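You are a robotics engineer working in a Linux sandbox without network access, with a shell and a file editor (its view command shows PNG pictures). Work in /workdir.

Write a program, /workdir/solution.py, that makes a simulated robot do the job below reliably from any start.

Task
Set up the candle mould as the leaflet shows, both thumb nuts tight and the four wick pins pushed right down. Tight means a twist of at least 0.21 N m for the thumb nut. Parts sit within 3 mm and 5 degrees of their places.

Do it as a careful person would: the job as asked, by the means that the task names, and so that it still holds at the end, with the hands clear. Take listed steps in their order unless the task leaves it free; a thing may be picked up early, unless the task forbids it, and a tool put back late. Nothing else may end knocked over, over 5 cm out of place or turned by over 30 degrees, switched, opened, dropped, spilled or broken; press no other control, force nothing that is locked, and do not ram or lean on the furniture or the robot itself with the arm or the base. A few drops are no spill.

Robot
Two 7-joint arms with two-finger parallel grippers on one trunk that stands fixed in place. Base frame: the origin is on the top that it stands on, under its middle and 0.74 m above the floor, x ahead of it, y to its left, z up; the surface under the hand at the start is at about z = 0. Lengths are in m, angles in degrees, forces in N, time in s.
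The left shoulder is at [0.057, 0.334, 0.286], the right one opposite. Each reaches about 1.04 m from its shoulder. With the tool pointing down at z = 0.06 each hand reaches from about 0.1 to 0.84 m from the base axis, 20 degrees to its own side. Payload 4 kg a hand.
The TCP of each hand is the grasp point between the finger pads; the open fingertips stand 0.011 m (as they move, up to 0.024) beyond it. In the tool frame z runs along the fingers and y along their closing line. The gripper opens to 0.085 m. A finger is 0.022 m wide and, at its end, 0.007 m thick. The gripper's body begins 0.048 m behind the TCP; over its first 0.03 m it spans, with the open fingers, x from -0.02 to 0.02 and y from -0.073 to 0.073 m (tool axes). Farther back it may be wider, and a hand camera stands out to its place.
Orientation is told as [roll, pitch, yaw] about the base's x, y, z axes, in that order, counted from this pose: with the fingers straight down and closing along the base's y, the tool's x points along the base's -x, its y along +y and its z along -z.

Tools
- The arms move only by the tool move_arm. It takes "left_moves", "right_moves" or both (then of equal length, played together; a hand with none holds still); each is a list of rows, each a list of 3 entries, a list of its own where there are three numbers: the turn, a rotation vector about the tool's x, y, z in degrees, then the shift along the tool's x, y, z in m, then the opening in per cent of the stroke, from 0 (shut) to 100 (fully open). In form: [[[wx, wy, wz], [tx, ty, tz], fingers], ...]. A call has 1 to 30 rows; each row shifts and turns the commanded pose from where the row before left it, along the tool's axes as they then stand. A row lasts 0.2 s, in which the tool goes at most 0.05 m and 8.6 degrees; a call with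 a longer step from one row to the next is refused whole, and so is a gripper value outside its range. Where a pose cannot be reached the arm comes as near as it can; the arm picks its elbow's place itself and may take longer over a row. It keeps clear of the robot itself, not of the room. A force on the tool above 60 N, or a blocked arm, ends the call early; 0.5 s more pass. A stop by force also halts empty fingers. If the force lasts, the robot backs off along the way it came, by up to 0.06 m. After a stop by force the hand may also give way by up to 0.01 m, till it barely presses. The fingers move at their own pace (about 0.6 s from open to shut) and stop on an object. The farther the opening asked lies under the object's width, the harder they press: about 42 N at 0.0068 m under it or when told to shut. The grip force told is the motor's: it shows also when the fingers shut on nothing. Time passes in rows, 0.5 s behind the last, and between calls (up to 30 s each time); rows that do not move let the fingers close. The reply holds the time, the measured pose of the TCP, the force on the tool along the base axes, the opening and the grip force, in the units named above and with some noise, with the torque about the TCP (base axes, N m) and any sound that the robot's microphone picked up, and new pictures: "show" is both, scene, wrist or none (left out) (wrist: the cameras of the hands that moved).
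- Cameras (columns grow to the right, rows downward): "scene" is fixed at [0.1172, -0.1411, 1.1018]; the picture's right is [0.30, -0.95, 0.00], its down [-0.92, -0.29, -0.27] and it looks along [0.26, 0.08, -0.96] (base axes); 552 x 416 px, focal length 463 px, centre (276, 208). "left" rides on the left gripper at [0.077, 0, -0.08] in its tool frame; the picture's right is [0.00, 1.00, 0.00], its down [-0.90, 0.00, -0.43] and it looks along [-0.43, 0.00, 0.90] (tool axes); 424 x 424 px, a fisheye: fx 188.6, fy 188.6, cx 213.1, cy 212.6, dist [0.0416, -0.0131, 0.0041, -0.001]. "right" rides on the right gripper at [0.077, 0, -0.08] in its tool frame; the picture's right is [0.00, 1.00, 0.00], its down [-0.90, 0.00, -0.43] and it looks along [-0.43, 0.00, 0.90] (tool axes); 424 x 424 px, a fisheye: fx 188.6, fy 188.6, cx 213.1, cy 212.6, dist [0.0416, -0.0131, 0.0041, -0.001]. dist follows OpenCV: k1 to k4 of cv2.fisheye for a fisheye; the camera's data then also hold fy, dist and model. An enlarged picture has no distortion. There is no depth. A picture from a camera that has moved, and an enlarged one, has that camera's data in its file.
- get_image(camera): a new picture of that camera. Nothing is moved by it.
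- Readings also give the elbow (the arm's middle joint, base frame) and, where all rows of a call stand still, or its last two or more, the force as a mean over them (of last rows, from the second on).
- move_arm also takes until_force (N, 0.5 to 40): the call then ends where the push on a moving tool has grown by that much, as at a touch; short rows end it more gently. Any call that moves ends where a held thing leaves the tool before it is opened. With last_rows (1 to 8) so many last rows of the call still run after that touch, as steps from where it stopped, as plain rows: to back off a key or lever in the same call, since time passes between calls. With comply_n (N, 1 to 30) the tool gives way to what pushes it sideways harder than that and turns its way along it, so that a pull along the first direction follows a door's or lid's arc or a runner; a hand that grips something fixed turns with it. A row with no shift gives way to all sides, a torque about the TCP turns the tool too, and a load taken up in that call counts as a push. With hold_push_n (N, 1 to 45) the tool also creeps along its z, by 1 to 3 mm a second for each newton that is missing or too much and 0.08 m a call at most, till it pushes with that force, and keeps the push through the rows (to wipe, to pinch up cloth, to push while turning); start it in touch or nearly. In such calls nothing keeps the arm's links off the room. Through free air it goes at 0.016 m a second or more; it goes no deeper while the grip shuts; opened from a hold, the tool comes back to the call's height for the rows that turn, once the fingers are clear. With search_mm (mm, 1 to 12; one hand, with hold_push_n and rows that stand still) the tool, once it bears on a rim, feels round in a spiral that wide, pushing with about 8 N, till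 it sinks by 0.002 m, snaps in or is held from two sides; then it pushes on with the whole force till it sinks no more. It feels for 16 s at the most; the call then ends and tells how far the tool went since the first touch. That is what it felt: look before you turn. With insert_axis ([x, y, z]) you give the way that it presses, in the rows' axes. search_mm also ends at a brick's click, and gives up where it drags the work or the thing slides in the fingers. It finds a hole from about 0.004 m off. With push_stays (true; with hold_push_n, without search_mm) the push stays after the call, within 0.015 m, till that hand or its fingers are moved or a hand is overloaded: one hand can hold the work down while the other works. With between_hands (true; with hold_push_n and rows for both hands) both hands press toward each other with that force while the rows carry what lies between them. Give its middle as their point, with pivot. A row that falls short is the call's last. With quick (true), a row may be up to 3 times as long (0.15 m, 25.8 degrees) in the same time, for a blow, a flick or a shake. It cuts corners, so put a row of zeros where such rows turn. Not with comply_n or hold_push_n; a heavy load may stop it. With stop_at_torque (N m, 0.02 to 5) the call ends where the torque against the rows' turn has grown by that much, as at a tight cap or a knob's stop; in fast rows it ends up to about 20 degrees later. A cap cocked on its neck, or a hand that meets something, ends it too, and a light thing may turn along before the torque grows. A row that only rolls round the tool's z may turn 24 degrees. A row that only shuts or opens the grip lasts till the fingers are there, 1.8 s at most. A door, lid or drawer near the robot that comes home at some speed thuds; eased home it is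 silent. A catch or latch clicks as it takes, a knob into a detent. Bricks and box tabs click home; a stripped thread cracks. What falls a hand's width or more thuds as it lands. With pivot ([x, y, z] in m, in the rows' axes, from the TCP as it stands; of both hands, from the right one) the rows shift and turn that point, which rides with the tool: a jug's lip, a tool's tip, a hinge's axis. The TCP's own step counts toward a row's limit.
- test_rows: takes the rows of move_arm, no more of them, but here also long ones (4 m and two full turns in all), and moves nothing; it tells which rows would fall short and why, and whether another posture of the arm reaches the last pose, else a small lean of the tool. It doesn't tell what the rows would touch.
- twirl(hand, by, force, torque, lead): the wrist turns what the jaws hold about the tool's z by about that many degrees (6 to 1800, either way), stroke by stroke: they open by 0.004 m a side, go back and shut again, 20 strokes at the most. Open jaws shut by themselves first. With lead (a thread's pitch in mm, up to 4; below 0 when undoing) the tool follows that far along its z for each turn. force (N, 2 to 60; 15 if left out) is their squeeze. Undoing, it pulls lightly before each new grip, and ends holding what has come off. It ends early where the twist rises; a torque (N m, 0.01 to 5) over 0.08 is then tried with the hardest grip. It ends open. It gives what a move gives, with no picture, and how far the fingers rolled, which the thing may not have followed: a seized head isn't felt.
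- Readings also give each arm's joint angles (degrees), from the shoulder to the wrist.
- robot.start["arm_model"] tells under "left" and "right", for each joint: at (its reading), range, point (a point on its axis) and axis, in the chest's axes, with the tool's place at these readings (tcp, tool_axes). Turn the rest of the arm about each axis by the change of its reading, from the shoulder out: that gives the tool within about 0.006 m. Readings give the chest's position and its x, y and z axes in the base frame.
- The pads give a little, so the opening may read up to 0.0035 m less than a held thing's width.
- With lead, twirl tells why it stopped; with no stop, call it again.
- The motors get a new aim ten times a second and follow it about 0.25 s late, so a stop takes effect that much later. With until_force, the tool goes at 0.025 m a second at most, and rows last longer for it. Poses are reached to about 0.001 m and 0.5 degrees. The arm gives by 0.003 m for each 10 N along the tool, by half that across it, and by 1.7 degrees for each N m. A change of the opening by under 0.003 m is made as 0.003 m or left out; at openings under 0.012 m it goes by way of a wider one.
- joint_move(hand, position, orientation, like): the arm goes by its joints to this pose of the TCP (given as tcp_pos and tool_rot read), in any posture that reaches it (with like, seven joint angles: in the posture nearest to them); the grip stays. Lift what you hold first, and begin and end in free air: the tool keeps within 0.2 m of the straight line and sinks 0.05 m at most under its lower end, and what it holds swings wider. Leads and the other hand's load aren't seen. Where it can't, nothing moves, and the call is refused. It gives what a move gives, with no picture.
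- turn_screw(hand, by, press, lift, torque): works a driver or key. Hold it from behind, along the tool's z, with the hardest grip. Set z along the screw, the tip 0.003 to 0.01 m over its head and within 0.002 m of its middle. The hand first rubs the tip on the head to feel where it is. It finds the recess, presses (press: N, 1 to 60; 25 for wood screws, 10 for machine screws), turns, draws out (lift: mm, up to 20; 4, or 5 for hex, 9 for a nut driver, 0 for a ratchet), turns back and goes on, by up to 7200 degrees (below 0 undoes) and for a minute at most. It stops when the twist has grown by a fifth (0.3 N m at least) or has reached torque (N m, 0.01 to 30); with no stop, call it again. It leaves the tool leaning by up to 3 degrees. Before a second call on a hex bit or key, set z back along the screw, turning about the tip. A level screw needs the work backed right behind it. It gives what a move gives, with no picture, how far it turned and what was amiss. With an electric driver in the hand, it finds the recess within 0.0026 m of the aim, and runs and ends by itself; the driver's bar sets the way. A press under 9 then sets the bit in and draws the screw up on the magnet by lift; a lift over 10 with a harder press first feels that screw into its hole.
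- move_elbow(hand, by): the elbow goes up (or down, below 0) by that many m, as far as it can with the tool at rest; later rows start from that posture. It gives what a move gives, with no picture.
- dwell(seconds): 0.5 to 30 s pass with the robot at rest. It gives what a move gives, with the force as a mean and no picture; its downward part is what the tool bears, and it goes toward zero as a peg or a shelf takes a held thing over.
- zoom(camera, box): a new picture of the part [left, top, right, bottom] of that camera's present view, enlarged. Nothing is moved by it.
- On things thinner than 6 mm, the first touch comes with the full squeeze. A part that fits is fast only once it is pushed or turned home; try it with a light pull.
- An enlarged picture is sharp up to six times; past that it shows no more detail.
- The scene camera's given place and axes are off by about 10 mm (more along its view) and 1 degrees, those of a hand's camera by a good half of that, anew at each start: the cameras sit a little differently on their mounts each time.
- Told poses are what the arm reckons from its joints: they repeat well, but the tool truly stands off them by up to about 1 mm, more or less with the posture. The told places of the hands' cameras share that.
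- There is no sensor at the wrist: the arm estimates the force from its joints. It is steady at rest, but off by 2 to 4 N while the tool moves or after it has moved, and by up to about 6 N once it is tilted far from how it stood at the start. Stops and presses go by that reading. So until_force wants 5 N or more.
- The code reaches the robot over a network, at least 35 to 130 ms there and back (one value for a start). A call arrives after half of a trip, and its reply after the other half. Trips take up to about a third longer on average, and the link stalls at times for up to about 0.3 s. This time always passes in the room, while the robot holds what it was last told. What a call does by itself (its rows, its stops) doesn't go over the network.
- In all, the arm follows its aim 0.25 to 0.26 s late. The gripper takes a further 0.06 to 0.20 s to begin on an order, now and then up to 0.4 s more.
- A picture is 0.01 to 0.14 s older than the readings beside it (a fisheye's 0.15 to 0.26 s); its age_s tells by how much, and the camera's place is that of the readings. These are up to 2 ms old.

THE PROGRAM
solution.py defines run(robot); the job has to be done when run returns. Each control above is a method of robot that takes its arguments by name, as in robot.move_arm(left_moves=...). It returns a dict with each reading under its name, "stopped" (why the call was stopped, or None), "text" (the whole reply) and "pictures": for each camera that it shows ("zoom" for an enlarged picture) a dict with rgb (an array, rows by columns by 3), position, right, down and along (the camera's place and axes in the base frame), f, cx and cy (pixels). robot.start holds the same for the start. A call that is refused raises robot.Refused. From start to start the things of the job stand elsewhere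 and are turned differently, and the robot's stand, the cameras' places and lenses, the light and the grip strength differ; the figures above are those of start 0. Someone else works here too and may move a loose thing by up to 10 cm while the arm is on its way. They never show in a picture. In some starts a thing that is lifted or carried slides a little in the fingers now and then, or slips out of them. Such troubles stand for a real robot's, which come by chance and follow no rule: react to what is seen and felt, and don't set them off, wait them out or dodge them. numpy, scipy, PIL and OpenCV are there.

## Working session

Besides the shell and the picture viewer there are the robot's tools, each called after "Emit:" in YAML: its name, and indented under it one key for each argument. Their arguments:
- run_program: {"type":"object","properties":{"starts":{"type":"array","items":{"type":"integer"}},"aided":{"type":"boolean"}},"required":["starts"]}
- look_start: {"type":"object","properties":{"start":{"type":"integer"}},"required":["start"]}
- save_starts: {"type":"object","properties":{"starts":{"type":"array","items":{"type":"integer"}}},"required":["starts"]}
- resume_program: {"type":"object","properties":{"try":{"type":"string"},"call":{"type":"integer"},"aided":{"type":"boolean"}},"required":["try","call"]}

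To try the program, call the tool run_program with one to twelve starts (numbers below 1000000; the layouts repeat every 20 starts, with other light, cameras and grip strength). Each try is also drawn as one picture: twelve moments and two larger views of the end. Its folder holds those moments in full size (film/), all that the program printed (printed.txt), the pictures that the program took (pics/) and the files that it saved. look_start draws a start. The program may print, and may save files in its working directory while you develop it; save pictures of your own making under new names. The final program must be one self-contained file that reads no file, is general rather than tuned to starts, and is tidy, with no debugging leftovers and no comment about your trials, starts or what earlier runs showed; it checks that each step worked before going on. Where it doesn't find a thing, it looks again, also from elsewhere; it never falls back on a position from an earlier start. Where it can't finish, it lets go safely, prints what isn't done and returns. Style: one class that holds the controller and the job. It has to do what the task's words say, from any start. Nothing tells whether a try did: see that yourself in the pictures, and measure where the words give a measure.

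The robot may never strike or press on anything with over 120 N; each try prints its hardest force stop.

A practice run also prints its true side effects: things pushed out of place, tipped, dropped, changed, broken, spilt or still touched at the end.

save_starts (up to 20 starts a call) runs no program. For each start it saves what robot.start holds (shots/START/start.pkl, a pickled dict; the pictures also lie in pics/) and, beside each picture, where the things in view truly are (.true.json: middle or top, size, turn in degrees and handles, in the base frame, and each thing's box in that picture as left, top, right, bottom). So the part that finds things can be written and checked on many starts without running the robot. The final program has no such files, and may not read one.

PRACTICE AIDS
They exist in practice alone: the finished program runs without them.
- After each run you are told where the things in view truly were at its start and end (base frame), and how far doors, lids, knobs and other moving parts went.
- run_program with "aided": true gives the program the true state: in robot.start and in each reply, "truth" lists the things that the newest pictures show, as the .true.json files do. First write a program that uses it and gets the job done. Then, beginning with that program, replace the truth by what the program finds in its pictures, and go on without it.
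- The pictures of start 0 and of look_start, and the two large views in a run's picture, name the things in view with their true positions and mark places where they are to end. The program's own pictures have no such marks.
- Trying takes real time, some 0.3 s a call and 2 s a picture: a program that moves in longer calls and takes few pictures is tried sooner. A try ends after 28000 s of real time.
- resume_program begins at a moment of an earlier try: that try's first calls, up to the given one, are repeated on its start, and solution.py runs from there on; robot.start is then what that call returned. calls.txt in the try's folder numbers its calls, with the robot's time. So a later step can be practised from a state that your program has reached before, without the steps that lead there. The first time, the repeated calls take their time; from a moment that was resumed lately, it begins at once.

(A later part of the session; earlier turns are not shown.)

Emit:
run_program:
  starts: [301,302,303,304,305,306,307,308,309,310]
  aided: true

```text
start 301: the program ran to its end; ended at 1447 s after 1042 calls; force stops 0; side effects: none; picture: runs/032_start301/film.png
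truly, at the start (base frame, m): mould base middle [0.387, -0.062, 0.083], turned -88.0 degrees; silicone plug middle [0.383, 0.383, 0.013], turned 94.0 degrees; mould tube middle [0.273, 0.217, 0.045], turned -89.0 degrees; wick pin middle [0.441, -0.292, 0.084], turned -90.0 degrees; silicone plug middle [0.394, 0.318, 0.013], turned -171.0 degrees; mould tube middle [0.387, 0.207, 0.045], turned -31.0 degrees; wick pin middle [0.441, -0.331, 0.084], turned -90.0 degrees; silicone plug middle [0.312, 0.312, 0.013], turned -167.0 degrees; mould tube middle [0.484, 0.234, 0.045], turned 26.0 degrees; wick pin middle [0.442, -0.37, 0.084], turned -90.0 degrees; silicone plug middle [0.052, 0.115, 0.013], turned 81.0 degrees; mould tube middle [0.267, 0.135, 0.045], turned 60.0 degrees; wick pin middle [0.442, -0.409, 0.084], turned -90.0 degrees; pouring plate middle [0.207, -0.092, 0.014], turned -56.0 degrees; pin guide bar middle [0.475, -0.05, 0.017], turned -90.0 degrees; spacer middle [0.387, -0.348, 0.01], turned -136.0 degrees
truly, at the end (base frame, m): mould base middle [0.387, -0.062, 0.083], turned -87.0 degrees; silicone plug middle [0.383, 0.027, 0.025], turned 72.0 degrees; mould tube middle [0.386, -0.031, 0.071], turned -145.0 degrees; wick pin middle [0.391, -0.151, 0.097], turned -87.0 degrees; silicone plug middle [0.391, -0.152, 0.025], turned 173.0 degrees; mould tube middle [0.392, -0.152, 0.071], turned -16.0 degrees; wick pin middle [0.389, -0.091, 0.097], turned -132.0 degrees; silicone plug middle [0.389, -0.092, 0.025], turned -176.0 degrees; mould tube middle [0.383, 0.028, 0.071], turned 98.0 degrees; wick pin middle [0.386, -0.031, 0.097], turned -87.0 degrees; silicone plug middle [0.386, -0.031, 0.025], turned 23.0 degrees; mould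 tube middle [0.388, -0.091, 0.071], turned 2.0 degrees; wick pin middle [0.383, 0.028, 0.097], turned 3.0 degrees; pouring plate middle [0.387, -0.062, 0.118], turned -87.0 degrees; pin guide bar middle [0.388, -0.061, 0.149], turned -87.0 degrees; spacer middle [0.381, 0.076, 0.134], turned -87.0 degrees
built 18 MB 436

start 302: the program ran to its end; ended at 1366 s after 979 calls; force stops 0; side effects: none; picture: runs/032_start302/film.png
truly, at the start (base frame, m): mould base middle [0.394, 0.028, 0.083], turned -93.0 degrees; silicone plug middle [0.208, 0.25, 0.013], turned -5.0 degrees; mould tube middle [0.378, 0.291, 0.045], turned -35.0 degrees; wick pin middle [0.441, -0.192, 0.084], turned -90.0 degrees; silicone plug middle [0.206, 0.4, 0.013], turned 92.0 degrees; mould tube middle [0.15, 0.164, 0.045], turned 38.0 degrees; wick pin middle [0.441, -0.231, 0.084], turned -90.0 degrees; silicone plug middle [0.578, 0.294, 0.013], turned -173.0 degrees; mould tube middle [0.461, 0.402, 0.045], turned 28.0 degrees; wick pin middle [0.441, -0.27, 0.084], turned -90.0 degrees; silicone plug middle [0.308, 0.414, 0.013], turned 165.0 degrees; mould tube middle [0.484, 0.277, 0.045], turned -124.0 degrees; wick pin middle [0.441, -0.309, 0.084], turned -90.0 degrees; pouring plate middle [0.097, -0.072, 0.007], turned 88.0 degrees; pin guide bar middle [0.475, 0.05, 0.017], turned -90.0 degrees; spacer middle [0.217, -0.058, 0.01], turned 18.0 degrees
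truly, at the end (base frame, m): mould base middle [0.394, 0.028, 0.083], turned -93.0 degrees; mould tube middle [0.39, -0.063, 0.071], turned -118.0 degrees; wick pin middle [0.393, -0.003, 0.097], turned -83.0 degrees; silicone plug middle [0.398, 0.117, 0.025], turned 109.0 degrees; mould tube middle [0.398, 0.118, 0.071], turned 26.0 degrees; wick pin middle [0.396, 0.057, 0.097], turned -83.0 degrees; silicone plug middle [0.39, -0.063, 0.025], turned 104.0 degrees; mould tube middle [0.396, 0.057, 0.071], turned 15.0 degrees; wick pin middle [0.39, -0.062, 0.097], turned -52.0 degrees; mould tube middle [0.393, -0.003, 0.071], turned -146.0 degrees; wick pin middle [0.399, 0.118, 0.097], turned 7.0 degrees; pouring plate middle [0.394, 0.027, 0.118], turned 87.0 degrees; pin guide bar middle [0.395, 0.028, 0.149], turned 87.0 degrees; spacer middle [0.388, -0.11, 0.134], turned -23.0 degrees; spacer middle [0.401, 0.166, 0.134], turned 78.0 degrees; thumb nut middle [0.388, -0.11, 0.169], turned 28.0 degrees
built 18 MB 465

start 303: the program ran to its end; ended at 3266 s after 2095 calls; force stops 0; side effects: mould guide was dropped, not set down; mould plate was dropped, not set down; mould nut0 was dropped, not set down; mould nut1 was dropped, not set down; picture: runs/032_start303/film.png
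truly, at the start (base frame, m): mould base middle [0.395, -0.078, 0.083], turned -88.0 degrees; silicone plug middle [0.35, 0.12, 0.013], turned -84.0 degrees; mould tube middle [0.127, 0.144, 0.045], turned -22.0 degrees; wick pin middle [0.441, -0.292, 0.084], turned -90.0 degrees; silicone plug middle [0.149, 0.223, 0.013], turned -12.0 degrees; mould tube middle [0.417, 0.291, 0.045], turned 113.0 degrees; wick pin middle [0.441, -0.331, 0.084], turned -90.0 degrees; silicone plug middle [0.171, 0.028, 0.013], turned -54.0 degrees; mould tube middle [0.506, 0.165, 0.045], turned 149.0 degrees; wick pin middle [0.441, -0.37, 0.084], turned -90.0 degrees; silicone plug middle [0.23, 0.127, 0.013], turned 82.0 degrees; mould tube middle [0.506, 0.316, 0.045], turned -137.0 degrees; wick pin middle [0.441, -0.409, 0.084], turned -90.0 degrees; pouring plate middle [0.275, -0.098, 0.019], turned -88.0 degrees; pin guide bar middle [0.475, -0.05, 0.017], turned -90.0 degrees; spacer middle [0.26, -0.476, 0.01], turned -102.0 degrees
truly, at the end (base frame, m): mould base middle [0.395, -0.078, 0.083], turned -88.0 degrees; silicone plug middle [0.399, -0.169, 0.025], turned -69.0 degrees; mould tube middle [0.392, 0.012, 0.071], turned -40.0 degrees; wick pin middle [0.441, -0.292, 0.084], turned -90.0 degrees; silicone plug middle [0.392, 0.012, 0.025], turned -80.0 degrees; mould tube middle [0.399, -0.169, 0.071], turned 55.0 degrees; wick pin middle [0.441, -0.331, 0.084], turned -90.0 degrees; silicone plug middle [0.397, -0.109, 0.025], turned 3.0 degrees; mould tube middle [0.397, -0.109, 0.071], turned 141.0 degrees; wick pin middle [0.441, -0.37, 0.084], turned -90.0 degrees; mould tube middle [0.394, -0.049, 0.071], turned -145.0 degrees; wick pin middle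 [0.441, -0.409, 0.084], turned -90.0 degrees; pouring plate middle [0.396, -0.079, 0.118], turned -88.0 degrees; pin guide bar middle [0.396, -0.079, 0.149], turned -88.0 degrees; spacer middle [0.391, 0.06, 0.134], turned -116.0 degrees; spacer middle [0.4, -0.216, 0.134], turned 46.0 degrees
[0] is None or (kw.get('hand')!=a.name and a.name+'_moves' not in kw): return g(**kw)
                                                                                                  ~^^^^^^
  File "solution.py", line 2208, in g
    if time.time()-_t0>MAXREAL[0]: raise SystemExit('real time is up')
                                   ^^^^^^^^^^^^^^^^^^^^^^^^^^^^^^^^^^^
SystemExit: real time is up

built 13 MB 546

start 304: the program ran to its end; ended at 3151 s after 1853 calls; force stops 0; side effects: none; picture: runs/032_start304/film.png
truly, at the start (base frame, m): mould base middle [0.275, 0.022, 0.083], turned 81.0 degrees; silicone plug middle [0.322, 0.308, 0.013], turned -167.0 degrees; mould tube middle [0.325, 0.374, 0.045], turned 111.0 degrees; wick pin middle [0.341, -0.242, 0.084], turned -90.0 degrees; silicone plug middle [0.408, 0.228, 0.013], turned -66.0 degrees; mould tube middle [0.166, 0.358, 0.045], turned 122.0 degrees; wick pin middle [0.341, -0.281, 0.084], turned -90.0 degrees; silicone plug middle [0.101, 0.189, 0.013], turned -91.0 degrees; mould tube middle [0.158, 0.216, 0.045], turned 177.0 degrees; wick pin middle [0.341, -0.32, 0.084], turned -90.0 degrees; silicone plug middle [0.251, 0.263, 0.013], turned -130.0 degrees; mould tube middle [0.239, 0.397, 0.045], turned 12.0 degrees; wick pin middle [0.341, -0.359, 0.084], turned -90.0 degrees; pouring plate middle [0.155, 0.0, 0.019], turned -90.0 degrees; pin guide bar middle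 [0.375, 0.0, 0.017], turned -90.0 degrees; spacer middle [0.427, -0.319, 0.01], turned 13.0 degrees
truly, at the end (base frame, m): mould base middle [0.274, 0.022, 0.083], turned 81.0 degrees; silicone plug middle [0.26, -0.067, 0.025], turned 165.0 degrees; mould tube middle [0.27, -0.009, 0.071], turned 101.0 degrees; wick pin middle [0.341, -0.242, 0.084], turned -90.0 degrees; silicone plug middle [0.27, -0.008, 0.025], turned -95.0 degrees; mould tube middle [0.28, 0.051, 0.071], turned 153.0 degrees; wick pin middle [0.341, -0.281, 0.084], turned -90.0 degrees; silicone plug middle [0.289, 0.111, 0.025], turned -140.0 degrees; mould tube middle [0.26, -0.067, 0.071], turned 168.0 degrees; wick pin middle [0.341, -0.32, 0.084], turned -90.0 degrees; silicone plug middle [0.28, 0.051, 0.025], turned 177.0 degrees; mould tube middle [0.289, 0.11, 0.071], turned -143.0 degrees; wick pin middle [0.341, -0.359, 0.084], turned -90.0 degrees; pouring plate middle [0.275, 0.021, 0.118], turned -99.0 degrees; pin guide bar middle [0.274, 0.022, 0.149], turned -99.0 degrees; spacer middle [0.252, -0.114, 0.134], turned 20.0 degrees
, in swing
    return self.call('dwell', seconds=0.5)
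           ~~~~~~~~~^^^^^^^^^^^^^^^^^^^^^^
  File "solution.py", line 1027, in call
    reply = getattr(self.robot, control)(**arguments)
  File "solution.py", line 2208, in g
    if time.time()-_t0>MAXREAL[0]: raise SystemExit('real time is up')
                                   ^^^^^^^^^^^^^^^^^^^^^^^^^^^^^^^^^^^
SystemExit: real time is up

built 13 MB 549

start 305: the program ran to its end; ended at 1232 s after 850 calls; force stops 0; side effects: none; picture: runs/032_start305/film.png
truly, at the start (base frame, m): mould base middle [0.324, -0.011, 0.083], turned -84.0 degrees; silicone plug middle [0.084, -0.062, 0.013], turned 135.0 degrees; mould tube middle [0.377, 0.215, 0.045], turned -126.0 degrees; wick pin middle [0.391, -0.242, 0.084], turned -90.0 degrees; silicone plug middle [0.154, 0.233, 0.013], turned -163.0 degrees; mould tube middle [0.453, 0.274, 0.045], turned -28.0 degrees; wick pin middle [0.391, -0.281, 0.084], turned -90.0 degrees; silicone plug middle [0.196, 0.343, 0.013], turned -113.0 degrees; mould tube middle [0.404, 0.425, 0.045], turned 53.0 degrees; wick pin middle [0.392, -0.32, 0.084], turned -90.0 degrees; silicone plug middle [0.24, 0.271, 0.013], turned 115.0 degrees; mould tube middle [0.304, 0.355, 0.045], turned -80.0 degrees; wick pin middle [0.392, -0.359, 0.084], turned -90.0 degrees; pouring plate middle [0.205, 0.0, 0.019], turned -90.0 degrees; pin guide bar middle [0.425, 0.0, 0.017], turned -90.0 degrees; spacer middle [0.183, -0.224, 0.01], turned -105.0 degrees
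truly, at the end (base frame, m): mould base middle [0.324, -0.011, 0.083], turned -84.0 degrees; silicone plug middle [0.334, -0.1, 0.025], turned -180.0 degrees; mould tube middle [0.333, -0.1, 0.071], turned 146.0 degrees; wick pin middle [0.333, -0.1, 0.097], turned -84.0 degrees; silicone plug middle [0.328, -0.041, 0.025], turned 134.0 degrees; mould tube middle [0.321, 0.019, 0.071], turned -32.0 degrees; wick pin middle [0.328, -0.041, 0.097], turned -84.0 degrees; silicone plug middle [0.315, 0.079, 0.025], turned -129.0 degrees; mould tube middle [0.327, -0.04, 0.071], turned 48.0 degrees; wick pin middle [0.322, 0.019, 0.097], turned -84.0 degrees; silicone plug middle [0.321, 0.019, 0.025], turned 71.0 degrees; mould tube middle [0.316, 0.08, 0.071], turned -97.0 degrees; wick pin middle [0.316, 0.079, 0.097], turned 16.0 degrees; pouring plate middle [0.324, -0.01, 0.118], turned -84.0 degrees; pin guide bar middle [0.325, -0.01, 0.149], turned -84.0 degrees; thumb nut middle [0.338, -0.148, 0.169], turned 156.0 degrees
built 18 MB 444

start 306: the program ran to its end; ended at 1509 s after 983 calls; force stops 0; side effects: none; picture: runs/032_start306/film.png
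truly, at the start (base frame, m): mould base middle [0.354, 0.138, 0.083], turned -93.0 degrees; silicone plug middle [0.144, 0.387, 0.013], turned -135.0 degrees; mould tube middle [0.225, 0.407, 0.045], turned 127.0 degrees; wick pin middle [0.441, -0.142, 0.084], turned -90.0 degrees; silicone plug middle [0.274, 0.34, 0.013], turned -93.0 degrees; mould tube middle [0.385, 0.364, 0.045], turned -97.0 degrees; wick pin middle [0.441, -0.181, 0.084], turned -90.0 degrees; silicone plug middle [0.114, 0.229, 0.013], turned -152.0 degrees; mould tube middle [0.373, 0.467, 0.045], turned -70.0 degrees; wick pin middle [0.441, -0.22, 0.084], turned -90.0 degrees; silicone plug middle [0.561, 0.426, 0.013], turned 127.0 degrees; mould tube middle [0.483, 0.336, 0.045], turned 95.0 degrees; wick pin middle [0.441, -0.259, 0.084], turned -90.0 degrees; pouring plate middle [0.255, 0.1, 0.019], turned -90.0 degrees; pin guide bar middle [0.462, 0.104, 0.017], turned -93.0 degrees; spacer middle [0.209, -0.336, 0.01], turned -97.0 degrees
truly, at the end (base frame, m): mould base middle [0.354, 0.139, 0.083], turned -93.0 degrees; mould tube middle [0.356, 0.17, 0.071], turned 114.0 degrees; wick pin middle [0.35, 0.049, 0.097], turned -70.0 degrees; silicone plug middle [0.353, 0.108, 0.025], turned 163.0 degrees; mould tube middle [0.35, 0.048, 0.071], turned -169.0 degrees; wick pin middle [0.357, 0.169, 0.097], turned -92.0 degrees; silicone plug middle [0.356, 0.169, 0.025], turned -66.0 degrees; mould tube middle [0.353, 0.109, 0.071], turned -73.0 degrees; wick pin middle [0.354, 0.109, 0.097], turned -82.0 degrees; silicone plug middle [0.35, 0.048, 0.025], turned 115.0 degrees; mould tube middle [0.358, 0.229, 0.071], turned -174.0 degrees; wick pin middle [0.358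, 0.229, 0.097], turned -82.0 degrees; pouring plate middle [0.355, 0.139, 0.118], turned -93.0 degrees; pin guide bar middle [0.355, 0.139, 0.149], turned -93.0 degrees; spacer middle [0.361, 0.277, 0.134], turned 10.0 degrees; spacer middle [0.348, 0.001, 0.134], turned 154.0 degrees
built 18 MB 422

start 307: the program ran to its end; ended at 3365 s after 2101 calls; force stops 0; side effects: none; picture: runs/032_start307/film.png
truly, at the start (base frame, m): mould base middle [0.384, -0.069, 0.083], turned -83.0 degrees; silicone plug middle [0.521, 0.291, 0.013], turned -116.0 degrees; mould tube middle [0.264, 0.091, 0.045], turned 17.0 degrees; wick pin middle [0.441, -0.292, 0.084], turned -90.0 degrees; silicone plug middle [0.299, 0.363, 0.013], turned -23.0 degrees; mould tube middle [0.596, 0.237, 0.045], turned 93.0 degrees; wick pin middle [0.441, -0.331, 0.084], turned -90.0 degrees; silicone plug middle [0.14, 0.206, 0.013], turned -90.0 degrees; mould tube middle [0.328, 0.284, 0.045], turned 152.0 degrees; wick pin middle [0.442, -0.37, 0.084], turned -90.0 degrees; silicone plug middle [0.417, 0.146, 0.013], turned -119.0 degrees; mould tube middle [0.357, 0.215, 0.045], turned -179.0 degrees; wick pin middle [0.442, -0.409, 0.084], turned -90.0 degrees; pouring plate middle [0.243, -0.124, 0.018], turned 104.0 degrees; pin guide bar middle [0.475, -0.05, 0.017], turned -90.0 degrees; spacer middle [0.512, -0.097, 0.01], turned 84.0 degrees
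truly, at the end (base frame, m): mould base middle [0.384, -0.069, 0.083], turned -83.0 degrees; silicone plug middle [0.388, -0.099, 0.025], turned -140.0 degrees; mould tube middle [0.381, -0.039, 0.071], turned 42.0 degrees; wick pin middle [0.441, -0.292, 0.084], turned -90.0 degrees; silicone plug middle [0.373, 0.02, 0.025], turned -45.0 degrees; mould tube middle [0.388, -0.099, 0.071], turned 89.0 degrees; wick pin middle [0.441, -0.331, 0.084], turned -90.0 degrees; silicone plug middle [0.381, -0.039, 0.025], turned -145.0 degrees; mould tube middle [0.373, 0.019, 0.071], turned 140.0 degrees; wick pin middle [0.442, -0.37, 0.084], turned -90.0 degrees; silicone plug middle [0.394, -0.159, 0.025], turned -152.0 degrees; mould tube middle [0.394, -0.159, 0.071], turned -172.0 degrees; wick pin middle [0.442, -0.409, 0.084], turned -90.0 degrees; pouring plate middle [0.384, -0.069, 0.118], turned 97.0 degrees; pin guide bar middle [0.436, -0.047, 0.01], turned -84.0 degrees; spacer middle [0.401, -0.206, 0.134], turned -26.0 degrees
FAILED spacer the spacer is not where it was
built 10 MB 538

start 308: the program ran to its end; ended at 1087 s after 761 calls; force stops 0; side effects: none; picture: runs/032_start308/film.png
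truly, at the start (base frame, m): mould base middle [0.374, 0.082, 0.083], turned -86.0 degrees; silicone plug middle [0.399, 0.471, 0.013], turned 32.0 degrees; mould tube middle [0.598, 0.363, 0.045], turned -117.0 degrees; wick pin middle [0.441, -0.192, 0.084], turned -90.0 degrees; silicone plug middle [0.183, 0.28, 0.013], turned -15.0 degrees; mould tube middle [0.235, 0.405, 0.045], turned -142.0 degrees; wick pin middle [0.441, -0.231, 0.084], turned -90.0 degrees; silicone plug middle [0.38, 0.304, 0.013], turned -88.0 degrees; mould tube middle [0.464, 0.32, 0.045], turned 12.0 degrees; wick pin middle [0.441, -0.27, 0.084], turned -90.0 degrees; silicone plug middle [0.481, 0.451, 0.013], turned -153.0 degrees; mould tube middle [0.316, 0.399, 0.045], turned 147.0 degrees; wick pin middle [0.441, -0.309, 0.084], turned -90.0 degrees; pouring plate middle [0.22, 0.084, 0.013], turned 78.0 degrees; pin guide bar middle [0.466, 0.052, 0.017], turned -86.0 degrees; spacer middle [0.176, -0.303, 0.01], turned 24.0 degrees
truly, at the end (base frame, m): mould base middle [0.374, 0.082, 0.083], turned -86.0 degrees; silicone plug middle [0.371, 0.111, 0.025], turned 7.0 degrees; mould tube middle [0.372, 0.111, 0.071], turned -113.0 degrees; wick pin middle [0.377, 0.052, 0.097], turned -38.0 degrees; silicone plug middle [0.368, 0.172, 0.025], turned -51.0 degrees; mould tube middle [0.368, 0.171, 0.071], turned -168.0 degrees; wick pin middle [0.372, 0.112, 0.097], turned -86.0 degrees; silicone plug middle [0.38, -0.008, 0.025], turned -92.0 degrees; mould tube middle [0.381, -0.008, 0.071], turned 7.0 degrees; wick pin middle [0.381, -0.008, 0.097], turned -86.0 degrees; silicone plug middle [0.376, 0.051, 0.025], turned -179.0 degrees; mould tube middle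 [0.376, 0.052, 0.071], turned 142.0 degrees; wick pin middle [0.368, 0.172, 0.097], turned 14.0 degrees; pouring plate middle [0.374, 0.082, 0.118], turned 94.0 degrees; pin guide bar middle [0.374, 0.082, 0.149], turned -86.0 degrees; spacer middle [0.384, -0.055, 0.134], turned -33.0 degrees
built 18 MB 426

start 309: the program ran to its end; ended at 3302 s after 2006 calls; force stops 0; side effects: mould nut1 on the floor; picture: runs/032_start309/film.png
truly, at the start (base frame, m): mould base middle [0.365, 0.34, 0.083], turned -89.0 degrees; silicone plug middle [0.17, 0.42, 0.013], turned 154.0 degrees; mould tube middle [0.221, 0.501, 0.045], turned -88.0 degrees; wick pin middle [0.441, 0.108, 0.084], turned -90.0 degrees; silicone plug middle [0.329, 0.578, 0.013], turned -82.0 degrees; mould tube middle [0.386, 0.706, 0.045], turned -81.0 degrees; wick pin middle [0.441, 0.069, 0.084], turned -90.0 degrees; silicone plug middle [0.44, 0.631, 0.013], turned 6.0 degrees; mould tube middle [0.209, 0.64, 0.045], turned -42.0 degrees; wick pin middle [0.441, 0.03, 0.084], turned -90.0 degrees; silicone plug middle [0.414, 0.544, 0.013], turned -74.0 degrees; mould tube middle [0.566, 0.649, 0.045], turned -166.0 degrees; wick pin middle [0.441, -0.009, 0.084], turned -90.0 degrees; pouring plate middle [0.076, 0.569, 0.007], turned 84.0 degrees; pin guide bar middle [0.474, 0.348, 0.017], turned -89.0 degrees; spacer middle [0.292, 0.016, 0.01], turned -124.0 degrees
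truly, at the end (base frame, m): mould base middle [0.365, 0.34, 0.083], turned -89.0 degrees; silicone plug middle [0.364, 0.429, 0.025], turned 116.0 degrees; mould tube middle [0.368, 0.251, 0.071], turned -117.0 degrees; wick pin middle [0.441, 0.108, 0.084], turned -90.0 degrees; silicone plug middle [0.364, 0.37, 0.025], turned -112.0 degrees; mould tube middle [0.366, 0.31, 0.071], turned -107.0 degrees; wick pin middle [0.441, 0.069, 0.084], turned -90.0 degrees; silicone plug middle [0.366, 0.31, 0.025], turned -3.0 degrees; mould tube middle [0.364, 0.37, 0.071], turned -50.0 degrees; wick pin middle [0.441, 0.03, 0.084], turned -90.0 degrees; silicone plug middle [0.368, 0.25, 0.025], turned -123.0 degrees; mould tube middle [0.363, 0.43, 0.071], turned -144.0 degrees; wick pin middle [0.441, -0.009, 0.084], turned -90.0 degrees; pouring plate middle [0.366, 0.34, 0.118], turned 91.0 degrees; pin guide bar middle [0.365, 0.34, 0.149], turned -89.0 degrees; spacer middle [0.368, 0.202, 0.134], turned -123.0 degrees
[0] is None or (kw.get('hand')!=a.name and a.name+'_moves' not in kw): return g(**kw)
                                                                                                  ~^^^^^^
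  File "solution.py", line 2208, in g
    if time.time()-_t0>MAXREAL[0]: raise SystemExit('real time is up')
                                   ^^^^^^^^^^^^^^^^^^^^^^^^^^^^^^^^^^^
SystemExit: real time is up

built 13 MB 558

start 310: the program ran to its end; ended at 1358 s after 845 calls; force stops 0; side effects: none; picture: runs/032_start310/film.png
truly, at the start (base frame, m): mould base middle [0.356, 0.034, 0.083], turned -87.0 degrees; silicone plug middle [0.432, 0.349, 0.013], turned 18.0 degrees; mould tube middle [0.322, 0.267, 0.045], turned 55.0 degrees; wick pin middle [0.441, -0.192, 0.084], turned -90.0 degrees; silicone plug middle [0.184, 0.062, 0.013], turned -87.0 degrees; mould tube middle [0.33, 0.371, 0.045], turned 98.0 degrees; wick pin middle [0.441, -0.231, 0.084], turned -90.0 degrees; silicone plug middle [0.485, 0.419, 0.013], turned 75.0 degrees; mould tube middle [0.565, 0.314, 0.045], turned 92.0 degrees; wick pin middle [0.441, -0.27, 0.084], turned -90.0 degrees; silicone plug middle [0.4, 0.275, 0.013], turned 149.0 degrees; mould tube middle [0.171, 0.329, 0.045], turned -99.0 degrees; wick pin middle [0.441, -0.309, 0.084], turned -90.0 degrees; pouring plate middle [0.255, 0.05, 0.019], turned -90.0 degrees; pin guide bar middle [0.475, 0.05, 0.017], turned -90.0 degrees; spacer middle [0.164, -0.088, 0.01], turned 19.0 degrees
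truly, at the end (base frame, m): 
FAILED nut the hand cannot get at the nut
built 18 MB 444
```

```bash
cd /workdir; for n in 303 304 309 310; do echo == $n; grep -a -A40 "=========== bar" runs/032_start$n/log.txt >/dev/null; awk '/=========== bar/{f=1} f' runs/032_start$n/log.txt | grep -a "DROPPED\|TRUTH\|choose\|^!! install\|SEEK\|=====\|identify.*lean\|triangulate nut" | cut -c1-175 | head -30; done
```

```text
== 303
  install 2s =========== bar 0 done at call 747, t 1019, real 1093 cpu 80
  choose 0s left cost 1.7 pick 0.0 put 0.0 w30 tilt 0 nut at [ 232.4 -283.3    0. ] lean 0
DROPPED nut [ 427.1 -202.1  229. ] to seat 30
TRUTH [('e bar', [396.0, -79.0, 149.0], -88.0, 180)]
!! install: RuntimeError the nut has slipped out
!! install: RuntimeError the nut is not on its seat
  SEEK nut [ 400.4 -216.   153.8]
    identify nut #821 at [ 482. -138.   15.] floor 0 cpu 3 [ 482.8 -138.    15. ] lean 90 askew False m0.70 n51
  choose 3s left cost 11.2 pick 0.0 put 1.0 w30 tilt 15 nut at [ 292.4 -369.7    0. ] lean 0 SPOT [ 348.6 -306.7] lean 0
  choose 0s right cost 1.8 pick 0.0 put 0.0 w30 tilt 0 nut at [ 348.9 -307.5    0. ] lean 0
DROPPED nut [ 382.7 -261.4  230. ] to seat 49
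TRUTH [('e bar', [396.0, -79.0, 149.0], -88.0, 180)]
!! install: RuntimeError the nut has slipped out
  SEEK nut [ 382.7 -261.4   12. ]
    identify nut #863 at [ 382.7 -261.4   12. ] floor 0 cpu 1 [ 376.3 -271.4    7.9] lean 0 askew False m0.98 n125
  choose 4s right cost 27.0 pick 7.5 put 0.0 w30 tilt -45 nut at [ 376.3 -271.4   -0.1] lean 0 SPOT [ 346.1 -386.7] lean 0
  choose 0s right cost 4.0 pick 0.0 put 3.0 w30 tilt 0 nut at [ 346.8 -387.     0. ] lean 0
  install 6s =========== nut -137.5 done at call 910, t 1303, real 1338 cpu 106
!! choose: RuntimeError the nut cannot be reached
!! install: RuntimeError the nut cannot be reached
  SEEK nut [ 482.8 -138.    15. ]
    identify nut #1036 at [424. -94.  15.] floor 124 cpu 2 [ 394.8 -114.1  124. ] lean 12 askew True m0.71 n30
    fit triangulate nut #1036 [-0.  0.  0.][-0.  -0.  -0.2] m0.67 n20
    fit triangulate nut #1036 [-0.2 -0.6 14.1][-2.3  0.4 -1. ] m1.00 n17
    fit triangulate nut #1036 [ 0.8 -0.6  1. ][3.  4.9 1.3] m0.68 n52
    fit triangulate nut #1036 [-0.1 -0.2  0.2][1.2 0.  0.4] m1.00 n51
    fit triangulate nut #1036 [-0.1  0.  -0.1][0. 0. 0.] m1.00 n23
    fit triangulate nut #1044 [ 0. -0. -0.][ 0. -0. -0.] m0.00 n0
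    fit triangulate nut #1048 [ 0.1  0.2 -0.1][-0. -0. -0.] m1.00 n14
    triangulate nut #1036 False [ 394.4 -109.6  109.3] lean 9
== 304
  install 3s =========== bar 0 done at call 909, t 1376, real 1197 cpu 147
  choose 0s left cost 3.1 pick 1.0 put 0.0 w30 tilt 0 nut at [ 265.4 -240.6    0. ] lean 0
DROPPED nut [ 266.5 -241.3  152. ] to seat 128
TRUTH [(' tube', [289.0, 110.0, 71.0], -143.0, 180)]
!! install: RuntimeError the nut has slipped out
  SEEK nut [ 266.5 -241.3   12. ]
    identify nut #933 at [ 266.5 -241.3   12. ] floor 0 cpu 1 [ 240.2 -217.9    7.9] lean 180 askew False m0.81 n142
  choose 3s left cost 12.9 pick 0.0 put 0.0 w30 tilt -15 nut at [ 109.7 -244.     0. ] lean 0 SPOT [ 172.7 -300. ] lean 0
  choose 0s left cost 1.7 pick 1.0 put 0.0 w30 tilt 0 nut at [ 172.9 -300.4    0. ] lean 0
!! install: RuntimeError the left arm refuses the way
  choose 0s left cost 6.4 pick 5.5 put 0.0 w30 tilt 0 nut at [ 172.9 -300.4    0. ] lean 0
!! install: RuntimeError the left arm refuses the way
  choose 49s left cost 14.8 pick 14.0 put 0.0 w30 tilt 0 nut at [ 172.9 -300.4    0. ] lean 0
!! install: RuntimeError the left arm refuses the way
  choose 51s right cost 17.9 pick 0.0 put 3.5 w30 tilt -30 nut at [ 172.9 -300.4    0. ] lean 0 SPOT [ 252.7 -300.1] lean 0
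  choose 0s left cost 2.0 pick 0.0 put 0.0 w30 tilt 0 nut at [ 252.9 -299.9    0. ] lean 0
DROPPED nut [248.3 -83.6 231.8] to seat 31
TRUTH [(' tube', [289.0, 110.0, 71.0], -143.0, 180)]
!! install: RuntimeError the nut has slipped out
!! install: RuntimeError the nut is not on its seat
  SEEK nut [ 251.9 -115.   154.2]
    identify nut #1050 at [ 324. -134.   15.] floor 0 cpu 1 [ 326.3 -133.6    7.9] lean 180 askew False m0.84 n135
  choose 68s left cost 48.0 pick 12.0 put 0.0 w30 tilt 45 nut at [ 326.3 -133.6   15.9] lean 180 SPOT [453.3 259.7] lean 90
  choose 45s left cost 27.5 pick 2.5 put 2.0 w30 tilt 60 nut at [453.3 260.1  15. ] lean 90 SPOT [373.3 259.8] lean 0
  choose 0s right cost 2.1 pick 0.0 put 0.0 w30 tilt 0 nut at [373.4 259.7   0. ] lean 0
  install 116s =========== nut -137.5 done at call 1141, t 1936, real 1905 cpu 378
!! choose: RuntimeError the nut cannot be reached
!! install: RuntimeError the nut cannot be reached
  SEEK nut [ 240.2 -217.9    7.9]
    identify nut #1145 at [ 240.2 -217.9    7.9] floor 0 cpu 1 [ 242.3 -215.8    7.9] lean 180 askew False m0.83 n143
== 309
  install 1s =========== bar 0 done at call 742, t 1114, real 1097 cpu 91
  choose 1s left cost 0.6 pick 0.0 put 0.0 w30 tilt 0 nut at [247.2  50.7   0. ] lean 0
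!! install: RuntimeError the nut is not where it was
  SEEK nut [245.9  51.2   8. ]
    identify nut #784 at [292.  24.  15.] floor 0 cpu 1 [290.8  22.6   7.9] lean 0 askew False m0.94 n116
  choose 1s right cost 0.3 pick 0.0 put 0.0 w30 tilt 0 nut at [290.8  22.6  -0.1] lean 0
DROPPED nut [369.2 204.  197.9] to seat 2
TRUTH []
!! install: RuntimeError the nut has slipped out
!! install: RuntimeError the nut is not on its seat
  SEEK nut [368.1 202.2 154. ]
  choose 0s right cost 6.4 pick 1.0 put 3.0 w30 tilt 0 nut at [267.5 226.    0. ] lean 0
  install 2s =========== nut -137.5 done at call 1130, t 1729, real 1736 cpu 202
!! install: RuntimeError no nut is to be seen
  SEEK nut [365.8 340.2   0.4]
    identify nut #1211 at [386. 250.  15.] floor 124 cpu 2 [371.5 240.1 146.3] lean 153 askew True m0.66 n33
    fit triangulate nut #1211 [-0.  0. -0.][-0.  -0.   0.2] m0.52 n36
    fit triangulate nut #1211 [ 0.1  1.  18. ][ 1.3 -8.7 -0.6] m0.26 n29
    fit triangulate nut #1211 [-0.6  0.3  8.3][  5.8 -12.1  -1.6] m0.37 n46
    fit triangulate nut #1211 [ 0.1 -0.2 -0.3][ 3.   0.6 -0.4] m0.35 n43
    fit triangulate nut #1211 [-0.1  0.1  0.1][-0.  0.  0.] m0.71 n15
    fit triangulate nut #1218 [-0.2 -0.2 -0. ][ 0. -0. -0.] m0.23 n12
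    fit triangulate nut #1222 [ 0.  -0.3 -0. ][-0.1 -0.1  0. ] m0.28 n18
    triangulate nut #1211 False [368.3 249.6 122.3] lean 148
!! install: RuntimeError no nut is to be seen
  SEEK nut [365.8 340.2   0.4]
    identify nut #1614 at [ 262. -212.   15.] floor 0 cpu 3 [ 257.  -216.9    9.6] lean 34 askew True m0.60 n70
    fit triangulate nut #1614 [0. 0. 0.][-0.   0.  -0.4] m0.60 n70
    fit triangulate nut #1614 [ 2.2  1.4 -0.7][-5.3 21.9 -2.8] m0.31 n105
    fit triangulate nut #1614 [ 3.2  1.2 -5.6][-6.4 -6.9 -1.2] m0.35 n137
== 310
  install 1s =========== bar 0 done at call 459, t 634, real 600 cpu 45
  choose 0s right cost 0.7 pick 0.0 put 0.0 w30 tilt 0 nut at [ 339.6 -232.9    0. ] lean 0
DROPPED nut [ 339.8 -232.8  199.1] to seat 132
TRUTH []
!! install: RuntimeError the nut has slipped out
  SEEK nut [ 339.8 -232.8   12. ]
    identify nut #479 at [ 339.8 -232.8   12. ] floor 0 cpu 4 [ 370.4 -206.5    6. ] lean 179 askew True m0.85 n150
    fit triangulate nut #479 [ 0.  0. -0.][ 0. -0. -0.] m0.86 n153
    fit triangulate nut #479 [0.  0.3 0.2][-0.3  0.8  0.1] m0.82 n469
    fit triangulate nut #479 [0. 0. 0.][-0.1  0.1  0. ] m0.82 n461
    fit triangulate nut #479 [0. 0. 0.][ 0.1  0.  -0. ] m0.80 n461
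    fit triangulate nut #479 [-0.  -0.3 -0.1][ 0.1 -0.5 -0. ] m0.88 n157
    fit triangulate nut #483 [-0.  0.  0.][-0.2  0.   0.1] m0.80 n155
    fit triangulate nut #487 [0.2 0.1 0.1][ 0.2  0.2 -0. ] m0.90 n178
    triangulate nut #479 True [ 370.1 -206.6    8. ] lean 180
  choose 5s left cost 18.2 pick 7.5 put 0.0 w30 tilt -15 nut at [ 367.2 -167.9    0. ] lean 0 SPOT [ 229.1 -120.9] lean 0
  choose 0s left cost 0.2 pick 0.0 put 0.0 w30 tilt 0 nut at [ 229.3 -121.7    0. ] lean 0
  install 6s =========== nut -137.5 done at call 536, t 776, real 711 cpu 58
  choose 10s left cost 45.2 pick 0.0 put 12.0 w30 tilt 60 nut at [ 370.1 -206.6   16. ] lean 180 SPOT [441.5 231.9] lean 90
  choose 3s left cost 17.8 pick 2.0 put 0.0 w30 tilt -45 nut at [441.7 232.9  15. ] lean 90 SPOT [363.  274.7] lean 0
DROPPED nut [376.3 258.4 219.3] to seat 18
TRUTH []
!! install: RuntimeError the nut has slipped out
  SEEK nut [376.3 258.4  12. ]
    identify nut #603 at [438. 106.  15.] floor 0 cpu 1 [439.2 105.9   7.9] lean 180 askew False m0.77 n127
  choose 8s left cost 32.9 pick 2.5 put 3.0 w30 tilt -30 nut at [439.2 105.9  15.9] lean 180 SPOT [444.3 311.8] lean 90
!! install: RuntimeError the hand cannot get at the nut
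  choose 8s right cost 33.7 pick 1.0 put 1.0 w30 tilt 45 nut at [438.7 105.7  16. ] lean 180 SPOT [444.3 311.8] lean 90
!! install: RuntimeError the hand cannot get at the nut
  choose 10s left cost 37.5 pick 5.5 put 3.0 w30 tilt -30 nut at [437.9 105.8  16. ] lean 180 SPOT [444.3 311.8] lean 90
```

```bash
cd /workdir && ls && wc -l src/*.py solution.py && cat build.sh
```

```text
build.sh
dev
pics
runs
shots
solution.py
src
start0
t_truth.py
v
   429 src/a_vision.py
    37 src/b1_map.py
   431 src/b2_survey.py
   454 src/c_control.py
   826 src/d_job.py
  2390 solution.py
  4567 total
#!/bin/sh
cat src/*.py "$@" > solution.py && python -c "import ast;ast.parse(open('solution.py').read())"
```

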